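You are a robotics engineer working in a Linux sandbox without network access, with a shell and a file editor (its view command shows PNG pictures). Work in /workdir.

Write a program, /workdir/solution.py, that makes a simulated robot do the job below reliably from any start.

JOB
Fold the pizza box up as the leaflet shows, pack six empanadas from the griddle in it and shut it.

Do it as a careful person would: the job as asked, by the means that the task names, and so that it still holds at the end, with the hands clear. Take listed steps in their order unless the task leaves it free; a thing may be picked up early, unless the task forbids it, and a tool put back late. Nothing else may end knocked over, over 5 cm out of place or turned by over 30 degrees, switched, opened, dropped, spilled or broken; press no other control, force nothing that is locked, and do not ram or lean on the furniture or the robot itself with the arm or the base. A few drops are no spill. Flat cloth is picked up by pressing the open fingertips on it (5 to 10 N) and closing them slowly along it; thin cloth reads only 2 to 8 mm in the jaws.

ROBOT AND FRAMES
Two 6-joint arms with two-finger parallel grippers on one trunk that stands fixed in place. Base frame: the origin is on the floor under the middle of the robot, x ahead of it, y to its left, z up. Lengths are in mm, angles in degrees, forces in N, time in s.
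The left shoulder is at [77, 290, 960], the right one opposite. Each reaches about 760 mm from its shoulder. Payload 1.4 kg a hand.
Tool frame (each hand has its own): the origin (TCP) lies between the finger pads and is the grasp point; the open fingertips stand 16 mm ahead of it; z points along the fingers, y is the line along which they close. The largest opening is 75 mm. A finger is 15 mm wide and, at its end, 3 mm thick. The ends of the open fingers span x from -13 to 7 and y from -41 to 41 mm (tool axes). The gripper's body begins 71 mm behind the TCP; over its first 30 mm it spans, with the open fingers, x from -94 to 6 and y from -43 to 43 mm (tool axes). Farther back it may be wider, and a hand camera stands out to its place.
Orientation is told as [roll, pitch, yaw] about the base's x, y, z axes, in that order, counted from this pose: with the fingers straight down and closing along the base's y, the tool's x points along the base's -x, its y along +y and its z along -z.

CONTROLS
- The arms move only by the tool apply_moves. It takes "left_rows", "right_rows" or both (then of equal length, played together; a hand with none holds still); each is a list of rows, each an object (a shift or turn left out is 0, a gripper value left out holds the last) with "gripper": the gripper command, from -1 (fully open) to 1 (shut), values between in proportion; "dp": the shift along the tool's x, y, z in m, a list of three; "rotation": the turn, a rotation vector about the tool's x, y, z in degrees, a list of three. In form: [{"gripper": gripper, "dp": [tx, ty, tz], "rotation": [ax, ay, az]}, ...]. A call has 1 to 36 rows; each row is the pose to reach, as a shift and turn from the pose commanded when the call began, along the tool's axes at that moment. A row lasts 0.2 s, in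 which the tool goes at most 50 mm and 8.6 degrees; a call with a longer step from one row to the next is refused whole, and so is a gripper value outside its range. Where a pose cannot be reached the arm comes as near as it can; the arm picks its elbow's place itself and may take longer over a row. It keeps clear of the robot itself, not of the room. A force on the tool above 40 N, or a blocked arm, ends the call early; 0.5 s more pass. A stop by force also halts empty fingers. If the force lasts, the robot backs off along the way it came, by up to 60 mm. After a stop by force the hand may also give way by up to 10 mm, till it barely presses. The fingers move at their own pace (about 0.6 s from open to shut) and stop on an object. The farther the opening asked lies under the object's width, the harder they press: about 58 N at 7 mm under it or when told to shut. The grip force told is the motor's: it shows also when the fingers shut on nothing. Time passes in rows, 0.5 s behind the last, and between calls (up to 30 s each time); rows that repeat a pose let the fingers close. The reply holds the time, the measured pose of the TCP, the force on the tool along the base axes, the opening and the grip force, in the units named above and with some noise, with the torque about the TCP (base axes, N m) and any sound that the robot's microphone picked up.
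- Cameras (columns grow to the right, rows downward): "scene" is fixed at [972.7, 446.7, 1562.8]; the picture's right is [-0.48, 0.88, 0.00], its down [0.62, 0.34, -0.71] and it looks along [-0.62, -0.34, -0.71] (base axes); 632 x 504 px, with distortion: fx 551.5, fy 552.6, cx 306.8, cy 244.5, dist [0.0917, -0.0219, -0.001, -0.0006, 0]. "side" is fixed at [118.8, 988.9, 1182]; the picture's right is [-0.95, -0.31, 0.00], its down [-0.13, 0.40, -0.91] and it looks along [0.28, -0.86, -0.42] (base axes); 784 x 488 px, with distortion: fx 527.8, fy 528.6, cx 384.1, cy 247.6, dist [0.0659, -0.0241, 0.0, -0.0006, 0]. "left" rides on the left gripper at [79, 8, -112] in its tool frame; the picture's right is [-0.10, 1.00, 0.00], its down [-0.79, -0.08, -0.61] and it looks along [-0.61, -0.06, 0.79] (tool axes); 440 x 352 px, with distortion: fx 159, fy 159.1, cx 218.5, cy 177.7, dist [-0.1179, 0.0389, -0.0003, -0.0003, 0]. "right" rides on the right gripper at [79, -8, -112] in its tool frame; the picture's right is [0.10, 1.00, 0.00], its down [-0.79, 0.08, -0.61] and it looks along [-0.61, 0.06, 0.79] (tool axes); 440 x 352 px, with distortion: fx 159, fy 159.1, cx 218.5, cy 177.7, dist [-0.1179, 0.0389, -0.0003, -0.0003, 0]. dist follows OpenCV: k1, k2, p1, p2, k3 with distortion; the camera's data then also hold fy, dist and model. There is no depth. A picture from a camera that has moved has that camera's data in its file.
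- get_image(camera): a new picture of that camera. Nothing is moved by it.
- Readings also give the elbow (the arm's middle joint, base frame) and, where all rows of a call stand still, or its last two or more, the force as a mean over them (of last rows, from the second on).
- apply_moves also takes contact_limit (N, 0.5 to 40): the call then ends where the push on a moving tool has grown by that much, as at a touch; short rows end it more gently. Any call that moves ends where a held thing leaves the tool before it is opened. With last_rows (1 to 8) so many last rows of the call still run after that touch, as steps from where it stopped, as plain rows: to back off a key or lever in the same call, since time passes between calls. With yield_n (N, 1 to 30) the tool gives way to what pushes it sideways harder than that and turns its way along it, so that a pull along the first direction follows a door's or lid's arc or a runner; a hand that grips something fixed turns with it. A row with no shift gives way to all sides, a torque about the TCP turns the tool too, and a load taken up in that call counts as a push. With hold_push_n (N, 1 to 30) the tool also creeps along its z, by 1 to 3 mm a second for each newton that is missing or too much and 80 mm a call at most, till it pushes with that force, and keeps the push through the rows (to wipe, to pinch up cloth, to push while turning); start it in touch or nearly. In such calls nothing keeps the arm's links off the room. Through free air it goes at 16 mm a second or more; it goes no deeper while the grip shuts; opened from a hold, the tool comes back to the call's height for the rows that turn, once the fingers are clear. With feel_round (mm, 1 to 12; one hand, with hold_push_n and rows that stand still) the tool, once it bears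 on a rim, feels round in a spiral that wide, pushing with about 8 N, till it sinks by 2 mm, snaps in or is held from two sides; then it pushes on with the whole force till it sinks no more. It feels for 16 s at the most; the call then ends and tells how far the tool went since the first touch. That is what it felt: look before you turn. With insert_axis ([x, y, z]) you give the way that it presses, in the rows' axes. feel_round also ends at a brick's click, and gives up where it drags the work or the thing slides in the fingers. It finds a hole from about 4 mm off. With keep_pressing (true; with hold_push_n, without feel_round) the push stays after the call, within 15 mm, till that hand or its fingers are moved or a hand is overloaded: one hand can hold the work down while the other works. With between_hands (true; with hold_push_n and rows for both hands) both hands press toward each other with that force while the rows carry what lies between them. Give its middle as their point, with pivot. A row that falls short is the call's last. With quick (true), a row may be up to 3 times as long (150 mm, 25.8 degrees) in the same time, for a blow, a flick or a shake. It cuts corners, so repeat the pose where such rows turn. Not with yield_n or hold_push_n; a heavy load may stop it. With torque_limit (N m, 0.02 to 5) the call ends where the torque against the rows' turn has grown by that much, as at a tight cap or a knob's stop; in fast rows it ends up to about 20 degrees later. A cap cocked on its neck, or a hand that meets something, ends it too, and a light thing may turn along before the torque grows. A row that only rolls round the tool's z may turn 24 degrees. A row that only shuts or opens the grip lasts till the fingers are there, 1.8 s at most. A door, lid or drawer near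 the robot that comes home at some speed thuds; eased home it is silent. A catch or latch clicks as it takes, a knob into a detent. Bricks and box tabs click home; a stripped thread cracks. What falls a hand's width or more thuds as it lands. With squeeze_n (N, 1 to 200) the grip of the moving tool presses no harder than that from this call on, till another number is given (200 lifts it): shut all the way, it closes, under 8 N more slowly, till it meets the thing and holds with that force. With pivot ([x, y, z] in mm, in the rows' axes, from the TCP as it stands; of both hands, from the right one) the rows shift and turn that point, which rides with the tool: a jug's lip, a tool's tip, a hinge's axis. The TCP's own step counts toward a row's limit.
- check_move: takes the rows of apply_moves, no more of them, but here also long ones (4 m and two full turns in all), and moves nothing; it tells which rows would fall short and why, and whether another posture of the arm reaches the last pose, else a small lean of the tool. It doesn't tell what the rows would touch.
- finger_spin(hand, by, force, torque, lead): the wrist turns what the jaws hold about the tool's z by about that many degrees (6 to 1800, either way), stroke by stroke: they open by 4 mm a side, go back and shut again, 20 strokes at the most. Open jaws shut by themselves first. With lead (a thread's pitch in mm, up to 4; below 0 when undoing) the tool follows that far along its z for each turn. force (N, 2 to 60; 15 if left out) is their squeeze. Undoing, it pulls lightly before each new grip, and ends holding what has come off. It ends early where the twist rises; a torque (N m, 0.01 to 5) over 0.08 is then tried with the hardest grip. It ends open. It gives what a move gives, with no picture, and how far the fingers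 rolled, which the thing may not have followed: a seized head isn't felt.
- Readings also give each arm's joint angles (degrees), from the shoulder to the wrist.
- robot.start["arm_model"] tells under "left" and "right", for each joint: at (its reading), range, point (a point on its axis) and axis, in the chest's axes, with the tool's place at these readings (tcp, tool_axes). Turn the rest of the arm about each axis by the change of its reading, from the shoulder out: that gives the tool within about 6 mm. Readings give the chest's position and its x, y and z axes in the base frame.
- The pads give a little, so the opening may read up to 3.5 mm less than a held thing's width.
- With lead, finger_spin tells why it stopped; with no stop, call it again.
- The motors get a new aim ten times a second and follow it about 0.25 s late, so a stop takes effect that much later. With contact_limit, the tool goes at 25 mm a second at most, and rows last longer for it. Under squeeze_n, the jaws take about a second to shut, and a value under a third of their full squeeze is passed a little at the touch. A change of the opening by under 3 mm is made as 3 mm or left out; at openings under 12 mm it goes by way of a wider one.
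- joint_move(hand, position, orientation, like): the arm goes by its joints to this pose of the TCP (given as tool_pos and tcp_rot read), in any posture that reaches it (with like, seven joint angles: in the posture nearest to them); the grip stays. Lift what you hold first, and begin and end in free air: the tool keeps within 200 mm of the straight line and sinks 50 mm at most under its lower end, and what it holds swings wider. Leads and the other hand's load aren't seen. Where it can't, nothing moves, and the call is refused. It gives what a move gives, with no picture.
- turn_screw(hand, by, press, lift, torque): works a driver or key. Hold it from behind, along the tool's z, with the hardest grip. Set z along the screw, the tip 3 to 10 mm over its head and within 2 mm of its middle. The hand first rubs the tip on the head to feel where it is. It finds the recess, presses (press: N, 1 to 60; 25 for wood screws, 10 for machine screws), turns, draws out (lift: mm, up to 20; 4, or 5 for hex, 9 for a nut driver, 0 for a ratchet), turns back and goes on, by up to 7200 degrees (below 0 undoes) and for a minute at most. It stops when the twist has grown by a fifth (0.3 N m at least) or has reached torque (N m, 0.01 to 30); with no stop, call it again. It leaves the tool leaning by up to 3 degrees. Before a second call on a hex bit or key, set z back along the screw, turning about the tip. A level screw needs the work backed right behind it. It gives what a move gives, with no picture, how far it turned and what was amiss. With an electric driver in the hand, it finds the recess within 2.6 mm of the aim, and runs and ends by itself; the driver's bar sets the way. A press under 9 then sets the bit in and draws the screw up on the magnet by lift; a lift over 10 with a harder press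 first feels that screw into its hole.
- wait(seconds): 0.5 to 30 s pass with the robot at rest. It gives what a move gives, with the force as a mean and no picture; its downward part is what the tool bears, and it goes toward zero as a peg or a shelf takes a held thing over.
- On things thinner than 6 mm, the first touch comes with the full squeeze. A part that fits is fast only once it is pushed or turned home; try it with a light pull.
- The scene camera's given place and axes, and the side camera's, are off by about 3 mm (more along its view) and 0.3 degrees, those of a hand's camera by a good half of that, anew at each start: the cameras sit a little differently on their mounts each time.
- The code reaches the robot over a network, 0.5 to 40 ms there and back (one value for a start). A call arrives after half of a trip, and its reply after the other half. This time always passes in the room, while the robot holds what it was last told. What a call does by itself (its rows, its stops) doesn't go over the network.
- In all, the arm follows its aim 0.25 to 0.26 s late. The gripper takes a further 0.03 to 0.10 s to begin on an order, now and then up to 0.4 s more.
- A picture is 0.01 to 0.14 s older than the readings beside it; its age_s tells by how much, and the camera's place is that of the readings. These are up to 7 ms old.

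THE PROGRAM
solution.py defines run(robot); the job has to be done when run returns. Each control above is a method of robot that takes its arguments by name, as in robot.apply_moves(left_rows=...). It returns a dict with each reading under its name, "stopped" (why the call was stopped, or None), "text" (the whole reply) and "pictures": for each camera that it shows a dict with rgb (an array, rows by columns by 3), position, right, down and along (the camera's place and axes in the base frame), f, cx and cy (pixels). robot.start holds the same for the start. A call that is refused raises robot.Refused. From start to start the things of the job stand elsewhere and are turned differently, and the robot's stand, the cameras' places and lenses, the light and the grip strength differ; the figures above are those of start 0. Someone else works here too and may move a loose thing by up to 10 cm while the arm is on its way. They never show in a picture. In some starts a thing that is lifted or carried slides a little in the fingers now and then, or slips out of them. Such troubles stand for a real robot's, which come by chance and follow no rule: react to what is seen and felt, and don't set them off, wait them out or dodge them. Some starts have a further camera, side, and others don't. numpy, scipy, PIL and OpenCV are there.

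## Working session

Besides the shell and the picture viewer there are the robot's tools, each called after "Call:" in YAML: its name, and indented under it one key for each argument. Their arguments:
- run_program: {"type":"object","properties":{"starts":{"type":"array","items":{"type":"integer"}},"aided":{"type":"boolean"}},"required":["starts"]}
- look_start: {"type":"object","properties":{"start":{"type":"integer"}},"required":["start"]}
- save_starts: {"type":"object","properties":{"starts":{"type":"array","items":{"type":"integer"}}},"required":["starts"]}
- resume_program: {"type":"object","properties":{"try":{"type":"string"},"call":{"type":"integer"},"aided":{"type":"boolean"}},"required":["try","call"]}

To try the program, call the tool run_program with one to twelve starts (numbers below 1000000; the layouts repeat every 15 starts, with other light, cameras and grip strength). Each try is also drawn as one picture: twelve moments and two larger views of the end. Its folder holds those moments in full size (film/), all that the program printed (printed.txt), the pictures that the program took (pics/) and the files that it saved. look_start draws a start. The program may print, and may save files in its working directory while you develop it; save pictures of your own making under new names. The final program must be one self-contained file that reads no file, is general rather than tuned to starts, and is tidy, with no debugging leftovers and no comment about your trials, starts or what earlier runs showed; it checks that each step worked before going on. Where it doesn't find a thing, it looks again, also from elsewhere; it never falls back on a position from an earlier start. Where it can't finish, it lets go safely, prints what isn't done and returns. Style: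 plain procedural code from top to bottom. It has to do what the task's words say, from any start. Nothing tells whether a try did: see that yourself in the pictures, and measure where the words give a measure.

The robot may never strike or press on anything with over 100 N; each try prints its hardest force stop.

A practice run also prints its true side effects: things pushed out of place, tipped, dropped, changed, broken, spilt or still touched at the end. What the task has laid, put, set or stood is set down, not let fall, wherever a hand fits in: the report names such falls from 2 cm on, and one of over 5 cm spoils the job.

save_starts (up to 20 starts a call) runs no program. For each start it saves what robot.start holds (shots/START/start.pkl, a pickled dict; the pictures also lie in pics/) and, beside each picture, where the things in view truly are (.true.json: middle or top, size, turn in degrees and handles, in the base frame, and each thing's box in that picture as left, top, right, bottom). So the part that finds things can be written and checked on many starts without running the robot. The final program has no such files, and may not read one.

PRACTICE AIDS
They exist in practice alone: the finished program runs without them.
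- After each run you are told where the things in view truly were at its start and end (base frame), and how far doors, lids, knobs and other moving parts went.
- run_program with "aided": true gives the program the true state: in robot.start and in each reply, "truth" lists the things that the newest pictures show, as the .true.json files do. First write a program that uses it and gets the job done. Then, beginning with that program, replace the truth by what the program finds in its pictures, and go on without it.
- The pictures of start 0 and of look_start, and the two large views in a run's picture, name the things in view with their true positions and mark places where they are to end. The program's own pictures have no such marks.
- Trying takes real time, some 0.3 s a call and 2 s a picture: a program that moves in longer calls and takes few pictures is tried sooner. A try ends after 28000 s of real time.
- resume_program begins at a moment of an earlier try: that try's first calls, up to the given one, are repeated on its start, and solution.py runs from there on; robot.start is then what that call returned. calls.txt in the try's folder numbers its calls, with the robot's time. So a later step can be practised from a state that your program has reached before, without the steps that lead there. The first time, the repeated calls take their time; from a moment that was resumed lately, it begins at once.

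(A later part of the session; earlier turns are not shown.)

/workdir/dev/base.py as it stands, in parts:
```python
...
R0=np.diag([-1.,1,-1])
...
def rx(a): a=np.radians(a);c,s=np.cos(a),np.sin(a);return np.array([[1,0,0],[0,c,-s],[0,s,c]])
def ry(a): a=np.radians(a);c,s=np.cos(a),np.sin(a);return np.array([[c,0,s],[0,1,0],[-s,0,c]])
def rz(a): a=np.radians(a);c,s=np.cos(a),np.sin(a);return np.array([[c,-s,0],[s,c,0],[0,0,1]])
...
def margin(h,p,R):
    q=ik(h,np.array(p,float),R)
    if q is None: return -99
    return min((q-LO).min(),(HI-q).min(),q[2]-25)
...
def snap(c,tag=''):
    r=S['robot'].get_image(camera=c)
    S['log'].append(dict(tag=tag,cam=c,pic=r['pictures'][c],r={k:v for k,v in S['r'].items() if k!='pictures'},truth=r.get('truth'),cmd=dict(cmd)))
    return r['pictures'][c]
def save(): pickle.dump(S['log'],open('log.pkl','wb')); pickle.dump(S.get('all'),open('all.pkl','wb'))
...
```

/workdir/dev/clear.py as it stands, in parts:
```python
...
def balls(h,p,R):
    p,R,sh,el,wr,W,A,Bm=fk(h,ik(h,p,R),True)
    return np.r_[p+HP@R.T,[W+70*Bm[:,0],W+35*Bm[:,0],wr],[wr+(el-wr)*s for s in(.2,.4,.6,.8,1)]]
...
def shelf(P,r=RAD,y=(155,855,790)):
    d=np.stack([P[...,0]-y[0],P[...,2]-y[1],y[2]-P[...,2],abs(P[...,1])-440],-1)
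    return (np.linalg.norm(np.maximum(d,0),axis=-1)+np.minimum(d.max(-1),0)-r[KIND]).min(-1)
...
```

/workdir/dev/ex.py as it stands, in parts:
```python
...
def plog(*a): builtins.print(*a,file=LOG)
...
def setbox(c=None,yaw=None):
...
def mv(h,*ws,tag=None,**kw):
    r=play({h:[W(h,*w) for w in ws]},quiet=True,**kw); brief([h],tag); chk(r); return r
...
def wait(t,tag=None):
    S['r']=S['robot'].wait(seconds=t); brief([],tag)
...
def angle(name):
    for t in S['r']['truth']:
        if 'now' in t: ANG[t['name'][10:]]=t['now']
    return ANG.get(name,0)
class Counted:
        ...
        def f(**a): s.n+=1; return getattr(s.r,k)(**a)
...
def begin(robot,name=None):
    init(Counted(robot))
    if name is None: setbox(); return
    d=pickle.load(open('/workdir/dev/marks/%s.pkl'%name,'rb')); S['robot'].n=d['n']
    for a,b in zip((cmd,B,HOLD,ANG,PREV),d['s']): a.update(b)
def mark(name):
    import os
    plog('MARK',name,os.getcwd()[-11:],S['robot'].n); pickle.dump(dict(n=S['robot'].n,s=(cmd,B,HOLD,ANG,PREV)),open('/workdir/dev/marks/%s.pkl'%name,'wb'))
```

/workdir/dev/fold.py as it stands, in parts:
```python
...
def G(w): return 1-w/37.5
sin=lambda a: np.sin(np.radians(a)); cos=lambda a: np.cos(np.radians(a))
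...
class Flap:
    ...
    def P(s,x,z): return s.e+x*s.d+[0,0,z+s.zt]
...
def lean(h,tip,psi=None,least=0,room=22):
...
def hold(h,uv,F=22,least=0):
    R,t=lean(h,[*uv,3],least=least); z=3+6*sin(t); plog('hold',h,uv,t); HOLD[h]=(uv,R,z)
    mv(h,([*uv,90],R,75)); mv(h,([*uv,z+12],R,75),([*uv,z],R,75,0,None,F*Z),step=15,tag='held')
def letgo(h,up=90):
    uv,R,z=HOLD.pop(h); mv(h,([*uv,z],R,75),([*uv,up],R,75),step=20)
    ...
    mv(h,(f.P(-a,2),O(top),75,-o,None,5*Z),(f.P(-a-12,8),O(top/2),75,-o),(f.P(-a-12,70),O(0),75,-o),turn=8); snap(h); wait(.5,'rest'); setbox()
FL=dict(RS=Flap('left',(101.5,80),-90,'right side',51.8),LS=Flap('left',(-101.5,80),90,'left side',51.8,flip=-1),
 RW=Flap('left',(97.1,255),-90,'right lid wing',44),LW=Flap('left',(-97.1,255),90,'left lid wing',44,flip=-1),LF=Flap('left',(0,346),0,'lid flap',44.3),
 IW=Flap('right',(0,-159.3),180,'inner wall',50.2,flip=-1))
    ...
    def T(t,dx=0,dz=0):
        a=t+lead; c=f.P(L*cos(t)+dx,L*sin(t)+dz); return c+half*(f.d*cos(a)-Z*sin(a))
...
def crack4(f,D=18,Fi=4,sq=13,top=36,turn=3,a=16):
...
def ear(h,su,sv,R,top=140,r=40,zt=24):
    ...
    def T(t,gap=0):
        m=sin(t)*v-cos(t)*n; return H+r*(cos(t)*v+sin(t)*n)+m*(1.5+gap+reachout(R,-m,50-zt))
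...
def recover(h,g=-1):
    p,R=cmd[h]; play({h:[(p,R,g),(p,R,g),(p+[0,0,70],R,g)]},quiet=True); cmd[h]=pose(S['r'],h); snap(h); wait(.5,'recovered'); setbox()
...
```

```bash
cd /workdir/dev; cat > t.py <<'E'
from clear import *
def ori(psi,roll=0,pitch=0): return rz(psi)@rx(roll)@ry(pitch)@R0
for c in ((380,170),(400,170),(420,170),(400,230)):
  print(c)
  for n,h,(u,v),psi,L in (('RS','left',(101.5,40),-90,52),('LS','left',(-101.5,80),90,52),('LS0','left',(-101.5,0),90,52),('LSr','right',(-101.5,-60),90,52),('RW','left',(97,225),-90,44),('LW','left',(-97,300),90,44),('LW2','left',(-97,225),90,44),('LF','left',(0,346),0,44),('IW','right',(0,-159),180,50)):
    d=rz(psi)@[0,1,0]; s=''
    for flip in(0,180):
        out=[]
        for a,x,z in((0,L-32,0),(0,L-32,70),(26,0,15),(35,-15,20),(45,-20,20)):
            R=ori(psi,a)@rz(flip); p=np.array([c[0]+u,c[1]+v,740+z])+x*d-R@[0,0,16]
            out.append('%3.0f/%3.0f'%(margin(h,p,R),shelf(balls(h,p,R))))
        s+=' | '+' '.join(out)
    print('%4s'%n,s)
E
python3 t.py
```

```text
(380, 170)
  RS  |  39/248  27/261  47/150  44/114  35/ 91 |  22/245  22/269  21/147  21/111  21/ 88
  LS  |  23/ 35  26/ 62  27/110  22/129  10/137 |  27/ 38  33/ 62  35/110  21/129   8/137
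 LS0  |   5/ 38   5/ 62  13/110  16/129   9/137 |  38/ 44  43/ 62  32/110  18/129   5/137
 LSr  |  30/ 48  19/ 62 -11/ 94 -13/ 94 -20/ 82 | -34/ 48 -34/ 62 -20/110 -14/129 -22/106
  RW  |  21/233  21/258  20/143  20/106  20/ 84 |  41/236  29/261  48/146  44/110  35/ 87
  LW  |  48/ 58  47/ 81  30/120  15/138   1/147 |  -3/ 47  -3/ 73   8/116  11/134   6/143
 LW2  |  35/ 49  41/ 75  33/115  19/133   6/142 |  14/ 43  14/ 73  19/115  21/133   8/142
  LF  |  45/146  33/165  64/123  54/121  44/121 | -22/110 -22/138 -33/ 89 -39/ 83 -43/ 76
  IW  | -15/109 -15/127  -4/120 -20/ 86 -27/ 71 |  37/122  26/143 -11/106 -18/ 81 -25/ 61
(400, 170)
  RS  |  34/238  23/251  46/170  47/133  40/111 |  22/251  22/264  21/167  21/131  22/108
  LS  |  26/ 46  26/ 79  27/130  19/149   6/157 |  32/ 50  37/ 79  32/130  18/149   4/157
 LS0  |   7/ 49   7/ 79  14/130  17/149   5/157 |  42/ 56  47/ 79  29/130  15/149   0/157
 LSr  |  28/ 68  16/ 79 -11/ 97 -13/ 99 -20/ 92 | -31/ 68 -31/ 79 -18/130 -16/113 -23/109
  RW  |  22/252  22/269  21/162  21/126  21/104 |  37/243  26/257  47/166  48/129  39/106
  LW  |  51/ 71  46/ 98  27/140  11/158  -4/166 |  -1/ 60  -1/ 91   9/136  12/154   2/163
 LW2  |  40/ 62  45/ 93  30/135  16/153   1/162 |  16/ 55  16/ 91  20/135  18/153   4/162
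  LF  |  42/163  30/180  60/143  54/141  44/141 | -24/127 -24/156 -35/107 -40/102 -44/ 96
  IW  | -17/126 -17/146  -6/140 -20/ 90 -27/ 75 |  34/142  22/161 -11/116 -17/ 91 -25/ 72
(420, 170)
  RS  |  29/226  18/237  46/189  46/153  44/130 |  23/241  22/253  22/187  22/150  22/128
  LS  |  27/ 60  27/ 97  27/150  15/169   1/177 |  36/ 63  41/ 97  29/150  14/169  -0/177
 LS0  |   8/ 63   8/ 97  15/150  14/169   0/177 |  46/ 70  48/ 97  26/150  11/169  -5/177
 LSr  |  22/ 89  12/ 97 -11/100 -14/102 -21/ 98 | -29/ 85 -29/ 97 -16/150 -17/117 -24/113
  RW  |  22/247  22/259  21/182  21/146  21/124 |  32/233  21/245  46/185  47/149  44/126
  LW  |  56/ 86  45/115  23/159   7/177 -11/186 |   1/ 75   1/109  10/156  12/174  -3/183
 LW2  |  44/ 76  48/111  27/155  12/173  -3/182 |  17/ 70  17/109  20/155  14/173  -0/182
  LF  |  38/181  27/197  57/163  54/161  44/161 | -26/144 -26/174 -36/126 -42/121 -45/115
  IW  | -19/143 -19/166  -8/139 -19/ 93 -26/ 79 |  29/161  18/179 -11/121 -17/101 -24/ 81
(400, 230)
  RS  |  37/248  26/261  38/167  39/131  34/109 |  30/252  27/265  30/166  30/130  30/108
  LS  |  29/ 47  34/ 79  33/130  19/149   5/157 |  28/ 46  33/ 79  33/130  19/149   6/157
 LS0  |  21/ 46  21/ 79  24/130  19/149   6/157 |  34/ 51  39/ 79  32/130  17/149   4/157
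 LSr  | -11/ 59 -11/ 65 -11/ 85 -12/ 82 -19/ 70 | -35/ 69 -35/ 79 -22/101 -16/103 -21/ 99
  RW  |  14/249  14/262  12/164  12/128  13/105 |  32/225  20/238  55/171  55/135  48/111
  LW  |  56/ 99  42/126  22/164   6/179 -14/163 | -11/ 66 -11/ 91   1/136   5/166  -2/178
 LW2  |  49/ 68  47/ 94  28/137  13/155  -3/163 |   2/ 59   2/ 91  11/135  14/153   3/162
  LF  |  35/198  23/212  61/160  56/148  46/143 | -18/153 -18/183 -26/113 -29/106 -31/101
  IW  | -12/130 -12/146 -13/ 93 -20/ 82 -28/ 69 |  15/142   2/161 -11/ 88 -18/ 66 -26/ 48
```

```bash
cd /workdir; cat >> dev/fold.py <<'E'
def grab2(f,al=0,D=6,sq=45):
    h,O,o,L=f.h,f.O,f.o,f.L; t0=angle(f.name); s=min(26,L*sin(t0)-1); plog('--- grab2',f.name,t0,s)
    X=lambda t: L*cos(t)+1.5*sin(t); Zt=lambda t: 1.5+L*sin(t)-1.5*cos(t)-s; Wd=lambda t: s*cos(t)/sin(t)+3/sin(t)
    w0=min(75,Wd(t0)+18); low=Zt(t0)<4; r0=-2.3*low
    mv(h,(f.P(X(t0)+8,70),O(0),w0,o),squeeze_n=sq)
    mv(h,(f.P(X(t0)+8,Zt(t0)+10),O(r0),w0,o),(f.P(X(t0)+8,Zt(t0)),O(r0),w0,o,None,low*3*Z),step=15,tag='in')
    ts=np.degrees(np.arctan2(s,np.linspace(s/np.tan(np.radians(t0)),0,11)))
    way=[(f.P(X(t),Zt(t)),O(0),Wd(t),o,G(Wd(t)-3) if t<89 else 1,(D if low else 2)*Z) for t in ts]
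    mv(h,*way[:6],tag='th%.0f'%ts[5]); mv(h,*way[6:],way[-1],tag='th90')
    r=L-s; T=lambda t,r=r: f.P(r*cos(t)+1.5*sin(t),1.5+r*sin(t)-1.5*cos(t))
    if al:
        way=[(T(90+a),O(a),3,o,1,3*Z) for a in np.linspace(0,al,8)]
        mv(h,*way[1:],tag='rolled',turn=8); mv(h,*way[-2::-1],tag='back',turn=8)
    mv(h,(f.P(10,r),O(0),60),(f.P(12,r),O(0),60),(f.P(20,75),O(0),60),step=20); snap(h); wait(.5,'rest'); setbox()
def foldup(f,al=45):
    plog('=====',f.name)
    for i in range(7):
        a=angle(f.name)
        if a>60: break
        try: crack4(f) if a<9 else grab2(f,al*(a>28))
        except Far: recover(f.h)
FL['IW']=Flap('left',(0,-159.3),180,'inner wall',50.2,flip=-1)
E
sed -i "s/(101.5,80)/(101.5,40)/; s/(-101.5,80)/(-101.5,60)/" dev/fold.py
cat > solution.py <<'E'
import sys; sys.path.insert(0,'/workdir/dev')
from fold import *
def run(robot):
    begin(robot); h='left'
    try:
        foldup(FL['RS']); mark('rs')
        foldup(FL['LS'],40); mark('sides')
    except Far: pass
    save()
E
```

```text
(no output)
```

Call:
run_program:
  starts: [6]
  aided: true

```text
start 6: the program ran to its end; ended at 68 s after 46 calls; force stops 0; side effects: none; picture: runs/039_start6/film.png
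truly, at the start (base frame, mm): pizza box middle [408.0, 156.0, 741.0], turned 8.0 degrees; empanada middle [358.0, -203.0, 757.0], turned -6.0 degrees; pizza box inside top [408.0, 158.0, 743.0], turned 8.0 degrees; empanada middle [460.0, -205.0, 757.0], turned 5.0 degrees; empanada middle [359.0, -125.0, 757.0], turned 3.0 degrees; empanada middle [563.0, -207.0, 757.0], turned -3.0 degrees; empanada middle [462.0, -127.0, 757.0], turned -4.0 degrees; empanada middle [565.0, -129.0, 757.0], turned 4.0 degrees; pizza box left side middle [283.0, 138.0, 741.0], turned to 0.0 degrees (shut 90.0, open 0.0); pizza box left front ear middle [301.0, 12.0, 741.0], turned to -0.0 degrees (shut 90.0, open 0.0); pizza box front wall middle [427.0, 30.0, 741.0], turned to -0.0 degrees (shut 90.0, open 0.0); pizza box wall top middle [431.0, 2.0, 741.0], turned to -0.0 degrees (shut 90.0, open 0.0); pizza box inner wall middle [435.0, -27.0, 741.0], turned to 0.0 degrees (shut 90.0, open 0.0); pizza box left back ear middle [265.0, 263.0, 741.0], turned to 0.0 degrees (shut 90.0, open 0.0); pizza box back wall middle [390.0, 282.0, 741.0], turned to -0.0 degrees (shut 90.0, open 0.0); griddle middle [461.0, -168.0, 745.0], turned -91.0 degrees
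truly, at the end (base frame, mm): pizza box middle [405.0, 156.0, 742.0], turned 7.0 degrees; empanada middle [358.0, -203.0, 757.0], turned -6.0 degrees; pizza box inside top [405.0, 158.0, 743.0], turned 7.0 degrees; empanada middle [460.0, -205.0, 757.0], turned 5.0 degrees; empanada middle [359.0, -125.0, 757.0], turned 3.0 degrees; empanada middle [563.0, -207.0, 757.0], turned -3.0 degrees; empanada middle [462.0, -127.0, 757.0], turned -4.0 degrees; empanada middle [565.0, -129.0, 757.0], turned 4.0 degrees; pizza box left side middle [294.0, 142.0, 765.0], turned to 64.4 degrees (shut 90.0, open 0.0); pizza box left back ear middle [278.0, 268.0, 765.0], turned to 0.0 degrees (shut 90.0, open 0.0); pizza box back wall middle [390.0, 282.0, 742.0], turned to -0.0 degrees (shut 90.0, open 0.0); pizza box left front ear middle [309.0, 16.0, 765.0], turned to 0.1 degrees (shut 90.0, open 0.0); pizza box left lid wing middle [258.0, 393.0, 742.0], turned to 0.0 degrees (shut 90.0, open 0.0); pizza box lid middle [375.0, 403.0, 741.0], turned to 0.0 degrees (shut 90.0, open 0.0); pizza box front wall middle [421.0, 30.0, 742.0], turned to 0.0 degrees (shut 90.0, open 0.0); pizza box right side middle [516.0, 170.0, 765.0], turned to 66.1 degrees (shut 90.0, open 0.0)
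truly, parts that move: pizza box left side turns from 90 (shut) to 0 (open) degrees: 0 at the start, 0 to 128.2 on the way, 64.4 at the end; pizza box left front ear turns from 90 (shut) to 0 (open) degrees: -0 at the start, -0 to 0.1 on the way, 0.1 at the end; pizza box front wall turns from 90 (shut) to 0 (open) degrees: -0 at the start, -0 to 0.1 on the way, 0 at the end; pizza box wall top turns from 90 (shut) to 0 (open) degrees: -0 at the start, -0 to -0 on the way, 0 at the end; pizza box inner wall turns from 90 (shut) to 0 (open) degrees: 0 at the start, 0 to 0 on the way, 0 at the end; pizza box left back ear turns from 90 (shut) to 0 (open) degrees: 0 at the start, 0 to 0 on the way, 0 at the end; pizza box back wall turns from 90 (shut) to 0 (open) degrees: -0 at the start, -0.2 to 0.3 on the way, -0 at the end; pizza box right side turns from 90 (shut) to 0 (open) degrees: 0 at the start, 0 to 133.4 on the way, 66.1 at the end
```

```bash
cd /workdir; ./lg 60 200
```

```text
/workdir/runs/039_start6/
===== right side
--- crack4 right side 18 4 13 36 3 16
land: l [84 39  2][158  39  -1] F[ 3 -1 -6] w75/0.0 box=408,156,741/8/0
close: l [83 36  0][149  36  -3] F[ -1  -1 -20] w66/9.0 box=409,156,741/8/0
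crack: l [81 37 -1][126  37  20] F[  0  -2 -18] w50/0.1 box=407,156,741/8/0 RS=13
rest: box=407,155,742/8/0
--- grab2 right side 12.6 10.299819904340902
in: l [82 38  3][156  38  -1] F[-19   9  -3] w75/0.0 
th24: l [111  38   8][141  38   7] F[ 3 -1 -6] w30/11.6 box=400,155,741/7/0 RS=24
th90: l [94 40 35][101  40  35] F[ 7 -4 -3] w7/39.0 box=384,157,741/8/0 RS=64
rest: box=370,156,742/7/0 RS=30
--- grab2 right side 29.9 24.821664919248406
in: l [85 40  2][152  40  -1] F[ 4 -2 -2] w68/0.1 
th49: l [106  39  14][129  39  13] F[ 2 -1 -6] w23/11.2 box=366,155,741/7/0 RS=51
th90: l [99 39 23] F[-12   5  -5] w2/58.1 box=369,156,741/7/0 RS=88
rolled: l [78 40 15] F[-1 -1 -4] w2/58.2 box=365,157,741/7/0 RS=133
back: l [96 39 24] F[ 8 -3 -1] w2/57.5 box=365,155,742/7/0 RS=89
rest: RS=67
MARK rs /039_start6 23
===== left side
--- crack4 left side 18 4 13 36 3 16
land: l [-161   58   -1][-87  58   2] F[ 0  0 -5] w75/0.0 box=365,155,741/7/0
close: l [-154   58   -2][-87  58   1] F[  7  -5 -22] w67/9.0 box=365,154,741/7/0
crack: l [-139   57   26][-86  56   3] F[  8  -2 -14] w57/0.1 box=370,154,741/7/0 LS=11
rest: box=371,155,742/7/0
--- grab2 left side 10.9 8.795143946876369
in: l [-157   58    0][-83  58   3] F[-2 -2 -2] w75/0.0 
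th21: l [-141   56    8][-112   56    9] F[-1  2 -2] w29/6.6 box=381,155,741/7/0 LS=22 RS=66
th90: l [-95  55  41] F[ 1  3 -1] w2/54.8 box=386,153,741/7/0 LS=85
rest: box=400,155,742/7/0 LS=40
--- grab2 left side 39.9 26
in: l [-147   59   10][-94  59  10] F[-2  1 -2] w54/0.1 
th59: l [-122   58   20][-107   58   20] F[0 0 0] w15/5.4 box=405,155,741/7/0 LS=61 stopped in row 6 (left hand): the held thing left the tool; the commanded pose is now the measured one
th90: l [-102   59   27] F[ 3 -2 -2] w2/58.1 box=403,155,743/7/1 LS=88
rolled: l [-82  58  21] F[ 6 -2 -4] w2/58.4 box=406,155,741/7/0 LS=128
back: l [-99  58  25] F[-3  1 -1] w2/58.0 box=405,156,742/7/0 LS=90
rest: LS=64
MARK sides /039_start6 46
```

```bash
cd /workdir
cat > solution.py <<'E'
import sys; sys.path.insert(0,'/workdir/dev')
from fold import *
def run(robot):
    begin(robot,'sides'); h='left'
    try:
        mv(h,([0,100,110],ori(0),0))
        hold('right',(0,-145),least=15)
        ear(h,1,1,ori(0)); ear(h,-1,1,ori(0))
        letgo('right'); mv('right',([0,-330,200],ori(30),75)); mark('be')
        mv(h,([0,-120,110],FL['IW'].O(0),75))
        crack4(FL['IW']); mark('iw')
        mv(h,([0,60,120],ori(-60),75))
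        hold('left',(0,70),least=12)
        for su in(1,-1):
            R,t=lean('right',[su*90,-100,30]); plog('lean',t); ear('right',su,-1,R)
        mark('fe')
    except Far: pass
    save()
E
```

```text
(no output)
```

Call:
resume_program:
  try: "039_start6"
  call: 46
  aided: true

```text
start 6: the program ran to its end; ended at 106 s after 22 calls; force stops 0; side effects: none; picture: runs/040_start6/film.png
truly, at the start (base frame, mm): pizza box middle [408.0, 156.0, 741.0], turned 8.0 degrees; empanada middle [358.0, -203.0, 757.0], turned -6.0 degrees; pizza box inside top [408.0, 158.0, 743.0], turned 8.0 degrees; empanada middle [460.0, -205.0, 757.0], turned 5.0 degrees; empanada middle [359.0, -125.0, 757.0], turned 3.0 degrees; empanada middle [563.0, -207.0, 757.0], turned -3.0 degrees; empanada middle [462.0, -127.0, 757.0], turned -4.0 degrees; empanada middle [565.0, -129.0, 757.0], turned 4.0 degrees; pizza box left side middle [283.0, 138.0, 741.0], turned to 0.0 degrees (shut 90.0, open 0.0); pizza box left front ear middle [301.0, 12.0, 741.0], turned to -0.0 degrees (shut 90.0, open 0.0); pizza box front wall middle [427.0, 30.0, 741.0], turned to -0.0 degrees (shut 90.0, open 0.0); pizza box wall top middle [431.0, 2.0, 741.0], turned to -0.0 degrees (shut 90.0, open 0.0); pizza box inner wall middle [435.0, -27.0, 741.0], turned to 0.0 degrees (shut 90.0, open 0.0); pizza box left back ear middle [265.0, 263.0, 741.0], turned to 0.0 degrees (shut 90.0, open 0.0); pizza box back wall middle [390.0, 282.0, 741.0], turned to -0.0 degrees (shut 90.0, open 0.0); griddle middle [461.0, -168.0, 745.0], turned -91.0 degrees
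truly, at the end (base frame, mm): pizza box middle [406.0, 156.0, 742.0], turned 7.0 degrees; empanada middle [358.0, -203.0, 757.0], turned -6.0 degrees; pizza box inside top [405.0, 158.0, 743.0], turned 7.0 degrees; empanada middle [460.0, -205.0, 757.0], turned 5.0 degrees; empanada middle [359.0, -125.0, 757.0], turned 3.0 degrees; empanada middle [563.0, -207.0, 757.0], turned -3.0 degrees; empanada middle [462.0, -127.0, 757.0], turned -4.0 degrees; empanada middle [565.0, -129.0, 757.0], turned 4.0 degrees; pizza box front wall middle [421.0, 30.0, 741.0], turned to 0.0 degrees (shut 90.0, open 0.0); pizza box wall top middle [425.0, 1.0, 742.0], turned to 0.0 degrees (shut 90.0, open 0.0); pizza box inner wall middle [428.0, -27.0, 742.0], turned to -0.0 degrees (shut 90.0, open 0.0); pizza box right front ear middle [532.0, 43.0, 765.0], turned to -0.0 degrees (shut 90.0, open 0.0); pizza box left front ear middle [308.0, 16.0, 763.0], turned to 0.1 degrees (shut 90.0, open 0.0); pizza box right side middle [516.0, 170.0, 765.0], turned to 67.1 degrees (shut 90.0, open 0.0); pizza box left side middle [292.0, 142.0, 764.0], turned to 59.5 degrees (shut 90.0, open 0.0); griddle middle [461.0, -168.0, 745.0], turned -91.0 degrees
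truly, parts that move: pizza box left side turns from 90 (shut) to 0 (open) degrees: 0 at the start, 0 to 128.2 on the way, 59.5 at the end; pizza box left front ear turns from 90 (shut) to 0 (open) degrees: -0 at the start, -0 to 0.1 on the way, 0.1 at the end; pizza box front wall turns from 90 (shut) to 0 (open) degrees: -0 at the start, -0 to 0.9 on the way, 0 at the end; pizza box wall top turns from 90 (shut) to 0 (open) degrees: -0 at the start, -0 to -0 on the way, 0 at the end; pizza box inner wall turns from 90 (shut) to 0 (open) degrees: 0 at the start, 0 to 0 on the way, -0 at the end; pizza box left back ear turns from 90 (shut) to 0 (open) degrees: 0 at the start, -1.6 to 142.3 on the way, 72.3 at the end; pizza box back wall turns from 90 (shut) to 0 (open) degrees: -0 at the start, -1.1 to 0.3 on the way, -0 at the end; pizza box right side turns from 90 (shut) to 0 (open) degrees: 0 at the start, 0 to 133.4 on the way, 67.1 at the end
```

```bash
cd /workdir; ./lg 60 200
```

```text
/workdir/runs/040_start6/
hold right (0, -145) 15
held: r [  12 -182    3][ -30 -120    3] F[  1   1 -23] w75/0.1 
===== right back ear 66.1
in: l [138 135  17] F[-28   4  -3] w0/23.7 
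half: l [ 86 124  32] F[-14   1   1] w0/23.0 box=405,156,743/7/1 RBE=54 FW=1 BW=-1 RS=82
top: l [85 87 40] F[17 -8  1] w0/22.8 RBE=130 RS=73
rest: box=405,156,742/7/0 FW=0 RBE=66 BW=0 RS=67
===== left back ear 64.4
in: l [-168  140    7] F[ 5 -4 -8] w0/23.5 box=405,156,741/7/0 LBE=-2 LS=48
half: l [-88 127  36] F[ 2 -2  1] w0/23.6 LBE=58 LS=80
top: l [-91  72  38] F[ 0 -1 -1] w0/23.2 box=405,156,742/7/0 LBE=142 LS=60
rest: LBE=72
MARK be /040_start6 67
--- crack4 inner wall 18 4 13 36 3 16
MARGIN left [   0. -143.   70.] [37.2 78.  13.8 90.7 90.6 44.7]
```

```bash
cd /workdir; ls dev; wc -l dev/*.py; cat solution.py
```

```text
__pycache__
base.py
cal6.py
calfit.py
clear.npy
clear.py
ex.py
fold.py
fric.py
geo.py
k2.py
kfit.py
lag.py
marks
mont.py
out
pnp.py
t.py
tipv.py
top.py
x6.pkl
   86 dev/base.py
   28 dev/cal6.py
   30 dev/calfit.py
   27 dev/clear.py
   98 dev/ex.py
  186 dev/fold.py
   15 dev/fric.py
   47 dev/geo.py
   10 dev/k2.py
   20 dev/kfit.py
   15 dev/lag.py
   17 dev/mont.py
   59 dev/pnp.py
   13 dev/t.py
    6 dev/tipv.py
   18 dev/top.py
  675 total
import sys; sys.path.insert(0,'/workdir/dev')
from fold import *
def run(robot):
    begin(robot,'sides'); h='left'
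    try:
        mv(h,([0,100,110],ori(0),0))
        hold('right',(0,-145),least=15)
        ear(h,1,1,ori(0)); ear(h,-1,1,ori(0))
        letgo('right'); mv('right',([0,-330,200],ori(30),75)); mark('be')
        mv(h,([0,-120,110],FL['IW'].O(0),75))
        crack4(FL['IW']); mark('iw')
        mv(h,([0,60,120],ori(-60),75))
        hold('left',(0,70),least=12)
        for su in(1,-1):
            R,t=lean('right',[su*90,-100,30]); plog('lean',t); ear('right',su,-1,R)
        mark('fe')
    except Far: pass
    save()
```

```bash
cd /workdir; cat dev/base.py dev/ex.py
```

```text
import numpy as np, pickle
from scipy.spatial.transform import Rotation as Rot
np.set_printoptions(precision=1,suppress=True,linewidth=200)
R0=np.diag([-1.,1,-1])
def rpy2R(r): return Rot.from_euler('xyz',r,degrees=True).as_matrix()@R0
def R2rpy(R): return Rot.from_matrix(R@R0.T).as_euler('xyz',degrees=True)
def rx(a): a=np.radians(a);c,s=np.cos(a),np.sin(a);return np.array([[1,0,0],[0,c,-s],[0,s,c]])
def ry(a): a=np.radians(a);c,s=np.cos(a),np.sin(a);return np.array([[c,0,s],[0,1,0],[-s,0,c]])
def rz(a): a=np.radians(a);c,s=np.cos(a),np.sin(a);return np.array([[c,-s,0],[s,c,0],[0,0,1]])
SG={'left':-1,'right':1}
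LO=np.array([-148,-88,2,-88,2,-118.]);HI=np.array([173,118,175,88,178,118.])
def fk(h,q,full=False):
    m=SG[h]; A=rz(m*q[0]); sh=np.array([60,-300*m,960.])+A@[20,0,0]
    el=sh+A@ry(q[1])@[0,0,264]; wr=el+A@ry(q[1]+q[2]-13.75)@[0,0,252.2]
    B=A@ry(q[1]+q[2]+q[3]); W=wr+B@[0,0,74]
    R=B@rx(m*(q[4]-90))@rz(m*q[5]); p=W+R@[44,0,166.3]
    return (p,R,sh,el,wr,W,A,B) if full else (p,R)
def ik(h,p,R):
    m=SG[h]; W=p-R@[44,0,166.3]; d=W-[60,-300*m,960.]
    az=np.degrees(np.arctan2(d[1],d[0])); L=rz(-az)@R
    z=L[:,2]; b=-np.degrees(np.arcsin(np.clip(z[1],-1,1))); a=np.degrees(np.arctan2(z[0],z[2]))%360
    M=(ry(a)@rx(b)).T@L; c=np.degrees(np.arctan2(M[1,0],M[0,0]))
    r=np.hypot(d[0],d[1])-20-74*np.sin(np.radians(a)); zz=d[2]-74*np.cos(np.radians(a))
    D=np.hypot(r,zz); ce=(D*D-264**2-252.2**2)/(2*264*252.2)
    ce=min(ce,1)
    e=np.arccos(max(ce,-1)); q2=np.degrees(np.arctan2(r,zz)-np.arctan2(252.2*np.sin(e),264+252.2*np.cos(e)))
    q3=np.degrees(e)+13.75
    return np.array([m*az,q2,q3,a-q2-q3,90+m*b,m*c])
def margin(h,p,R):
    q=ik(h,np.array(p,float),R)
    if q is None: return -99
    return min((q-LO).min(),(HI-q).min(),q[2]-25)
def joints(r,h): return np.array(r[h+'_joint angles'])[[0,1,3,4,5,6]]
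def pose(r,h): return np.array(r[h+'_tool_pos']),rpy2R(r[h+'_tcp_rot'])
cmd={};S={}
def init(robot):
    S['robot']=robot; S['r']=robot.start; S['log']=[]
    for h in('left','right'): cmd[h]=pose(robot.start,h)
def rows_for(h,way,step,turn):
    p0,Ra=cmd[h]; out=[]; pa,Rl=p0,Ra
    for w in way:
        p,R=np.array(w[0],float),w[1]; g=w[2] if len(w)>2 else None
        rv=Rot.from_matrix(Rl.T@R).as_rotvec()
        n=int(max(1,np.ceil(np.linalg.norm(p-pa)/step),np.ceil(np.degrees(np.linalg.norm(rv))/turn)))
        for i in range(1,n+1):
            out.append((pa+(p-pa)*i/n,Rl@Rot.from_rotvec(rv*i/n).as_matrix(),g))
        pa,Rl=p,R
    return out
def play(ways,step=30,turn=7,quiet=False,**kw):
    seq={h:rows_for(h,w,step,turn) for h,w in ways.items()}
    n=max(len(s) for s in seq.values())
    for s in seq.values(): s+= [s[-1]]*(n-len(s))
    for k in range(0,n,36):
        arg={}
        for h,s in seq.items():
            p0,Ra=cmd[h]; rows=[]
            for p,R,g in s[k:k+36]:
                row=dict(dp=(Ra.T@(p-p0)/1000).tolist(),rotation=Rot.from_matrix(Ra.T@R).as_rotvec(degrees=True).tolist())
                if g is not None: row['gripper']=float(g)
                rows.append(row)
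            arg[h+'_rows']=rows; cmd[h]=s[k:k+36][-1][:2]
        r=S['r']=S['robot'].apply_moves(**arg,**kw)
        if r['stopped'] or 'out of reach' in r['text']:
            for h in seq: cmd[h]=pose(r,h)
            break
    S.setdefault('all',[]).append((dict(cmd),{k:v for k,v in r.items() if k not in('pictures',)}))
    if not quiet:
        for h in seq:
            p,R=pose(r,h)
            print(h[0],'cmd',cmd[h][0],'err',p-cmd[h][0],np.degrees(Rot.from_matrix(R@cmd[h][1].T).as_rotvec()),'F',r[h+'_wrist_force'],'w',r[h+'_gripper_width'],r[h+'_grasp_force'],[l for l in r['text'].split('\n') if 'sound' in l or 'hear' in l])
    return r
def go(h,p,R,g=None,**kw): return play({h:[(p,R,g)]},**kw)
def snap(c,tag=''):
    r=S['robot'].get_image(camera=c)
    S['log'].append(dict(tag=tag,cam=c,pic=r['pictures'][c],r={k:v for k,v in S['r'].items() if k!='pictures'},truth=r.get('truth'),cmd=dict(cmd)))
    return r['pictures'][c]
def save(): pickle.dump(S['log'],open('log.pkl','wb')); pickle.dump(S.get('all'),open('all.pkl','wb'))
KP=np.array([80,80,80,10,10,10.])
def jac(h,q):
    p,R,sh,el,wr,W,A,Bm=fk(h,q,True); m=SG[h]
    ax=[(np.array([60,-300*m,960.]),m*np.array([0,0,1.])),(sh,A[:,1]),(el,A[:,1]),(wr,A[:,1]),(W,m*Bm[:,0]),(W,m*R[:,2])]
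    return np.array([np.r_[np.cross(a,(p-o)/1000),a] for o,a in ax]).T
def loaded(h,p,R,F,M):
    q=ik(h,p,R); d=np.degrees(jac(h,q).T@np.r_[F,M]/KP); return fk(h,q+d*min(1,11/max(abs(d).max(),1e-6)))
def wrench(h):
    q=ik(h,*pose(S['r'],h)); return np.linalg.solve(jac(h,q).T,KP*np.radians(ik(h,*cmd[h])-q))
import sys
from cal6 import *
import base,clear
from geo import boxpose
LOG=open('log.txt','w',buffering=1)
import builtins
def plog(*a): builtins.print(*a,file=LOG)
base.print=plog
B={}
class Far(Exception): pass
SHORT={'left side':'LS','right side':'RS','left front ear':'LFE','right front ear':'RFE','left back ear':'LBE','right back ear':'RBE','front wall':'FW','wall top':'WT','inner wall':'IW','back wall':'BW','lid':'LID','left lid wing':'LW','right lid wing':'RW'}
def state(tag=''):
    T=S['r']['truth']; b=[t for t in T if t['name']=='pizza box']
    plog('  >',tag,'t',S['r']['clock'],(b[0]['centre'],b[0]['yaw'],b[0]['tilt']) if b else None,' '.join('%s=%.0f'%(SHORT.get(t['name'][10:],t['name'][10:]),t['now']) for t in T if 'now' in t))
def setbox(c=None,yaw=None):
    if c is None:
        T={t['name']:t for t in S['r']['truth']}; P=[];Q=[]
        for n,uv in(('',(0,0)),(' left side',(-101.5,0)),(' right side',(101.5,0)),(' front wall',(0,-101.5)),(' back wall',(0,101.5))):
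            t=T.get('pizza box'+n)
            if t: P.append(uv);Q.append(t.get('pivot',t['centre'])[:2])
        if T.get('pizza box back wall',{'now':0})['now']<1 and T.get('pizza box lid',{'now':0})['now']<1:
            for n,uv in((' lid',(0,154)),(' lid flap',(0,346))):
                t=T.get('pizza box'+n)
                if t: P.append(uv);Q.append(t['pivot'][:2])
        if len(P)<2: plog('nobox'); return
        P=np.array(P,float)@[1,1j];Q=np.array(Q)@[1,1j]; a=np.angle(((Q-Q.mean())*np.conj(P-P.mean())).sum())
        if abs(P-P.mean()).max()<60 and 'pizza box' in T: a=np.radians(T['pizza box']['yaw'])
        z=Q.mean()-P.mean()*np.exp(1j*a); c=[z.real,z.imag]; yaw=np.degrees(a)
    B['c']=np.array([c[0],c[1],740.]);B['R']=rz(yaw)
def ori(psi,roll=0,pitch=0): return rz(psi)@rx(roll)@ry(pitch)@R0
def W(h,tip,R,w=None,f=0,g=None,F=None,F2=None):
    "tip: box coords of pad tip of finger f (+1/-1, 0 middle) at opening w"
    Rw=B['R']@R; p=B['c']+B['R']@np.array(tip,float)-Rw@[0,f*(w or 0)/2,16]
    a,A=reading(h,p,Rw)
    if margin(h,a,A)<0: plog('MARGIN',h,np.round(tip),ik(h,a,A)); raise Far()
    if F is not None:
        Fa=B['R']@np.array(F,float); Fb=B['R']@np.array(F2 if F2 is not None else [0,0,0],float)
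        a,A=loaded(h,a,A,Fa+Fb,(np.cross(Rw@[0,f*(w or 0)/2,16],Fa)+np.cross(Rw@[0,-f*(w or 0)/2,16],Fb))/1000)
    if margin(h,a,A)<0: plog('MARGIN',h,np.round(tip),ik(h,a,A)); raise Far()
    return a,A,(g if g is not None else None if w is None else 1-w/37.5)
def tips(h):
    p,R=true(h); w=S['r'][h+'_gripper_width']
    plog('    tips',h[0],*[(p+R@[0,f*w/2,16]-B['c'])@B['R'] for f in(-1,1)])
def mv(h,*ws,tag=None,**kw):
    r=play({h:[W(h,*w) for w in ws]},quiet=True,**kw); brief([h],tag); chk(r); return r
def mv2(wl,wr,tag='',**kw):
    r=play({'left':[W('left',*w) for w in wl],'right':[W('right',*w) for w in wr]},quiet=True,**kw); brief(['left','right'],tag); chk(r); return r
PREV={}
def chk(r):
    if 'out of reach' in r['text'] or (r['stopped'] and 'left the tool' not in r['stopped']): raise Far()
def brief(hs,tag=''):
    r=S['r']; s=str(tag)+': '
    for h in hs:
        p,R=true(h); w=r[h+'_gripper_width']; t=[(p+R@[0,f*w/2,16]-B['c'])@B['R'] for f in(-1,1)]
        s+='%s %s%s F%s w%.0f/%.1f '%(h[0],t[0].round().astype(int),t[1].round().astype(int) if w>3 else '',(wrench(h)[:3]@B['R']).round().astype(int),w,r[h+'_grasp_force'])
    g=clear.gap(*[clear.balls(h,*pose(r,h)) for h in('left','right')])
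    if g<40: s+='GAP%.0f '%g
    now={}; angle('')
    for t in r['truth']:
        if t['name']=='pizza box': now['box']='%.0f,%.0f,%.0f/%.0f/%.0f'%(*t['centre'],t['yaw'],t['tilt'])
        if 'now' in t: now[SHORT.get(t['name'][10:],t['name'][10:])]=int(round(t['now']))
    if r['stopped'] or 'out of reach' in r['text']: tag=tag or ''
    if tag is None: return
    s+=' '.join('%s=%s'%(k,v) for k,v in now.items() if PREV.get(k,0)!=v); PREV.update(now)
    if tag!=None: plog(s,*[l.replace('approached as far as the arm can','')[:130] for l in r['text'].split('\n') if l and not l.startswith(('stops so far','clock','left_','right_','chest','left joints','right joints'))])
def wait(t,tag=None):
    S['r']=S['robot'].wait(seconds=t); brief([],tag)
def boxnow():
    b=[t for t in S['r']['truth'] if t['name']=='pizza box'][0]; return (np.array(b['centre'])-B['c'])@B['R']
def drag(h,at,d,psi=0,z=-3):
    at=np.array(at,float); d=np.array(d,float); R=ori(psi)
    mv(h,([*at,100],R,75),([*at,12],R,75)); mv(h,([*at,z],R,75),step=4)
    c=at.copy()
    for i in range(8):
        e=d-boxnow()[:2]
        if np.linalg.norm(e)<2.5: break
        c=c+e; mv(h,([*c,z],R,75),step=10)
    p,_=true(h); t=(p-B['c'])@B['R']
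    mv(h,([t[0],t[1],z],R,75)); mv(h,([t[0],t[1],100],R,75)); snap(h); wait(.5); setbox()
ANG={}
def angle(name):
    for t in S['r']['truth']:
        if 'now' in t: ANG[t['name'][10:]]=t['now']
    return ANG.get(name,0)
class Counted:
    def __init__(s,r,n=0): s.r=r; s.n=n; s.start=r.start; s.Refused=r.Refused
    def __getattr__(s,k):
        def f(**a): s.n+=1; return getattr(s.r,k)(**a)
        return f
HOLD={}
def begin(robot,name=None):
    init(Counted(robot))
    if name is None: setbox(); return
    d=pickle.load(open('/workdir/dev/marks/%s.pkl'%name,'rb')); S['robot'].n=d['n']
    for a,b in zip((cmd,B,HOLD,ANG,PREV),d['s']): a.update(b)
def mark(name):
    import os
    plog('MARK',name,os.getcwd()[-11:],S['robot'].n); pickle.dump(dict(n=S['robot'].n,s=(cmd,B,HOLD,ANG,PREV)),open('/workdir/dev/marks/%s.pkl'%name,'wb'))
```

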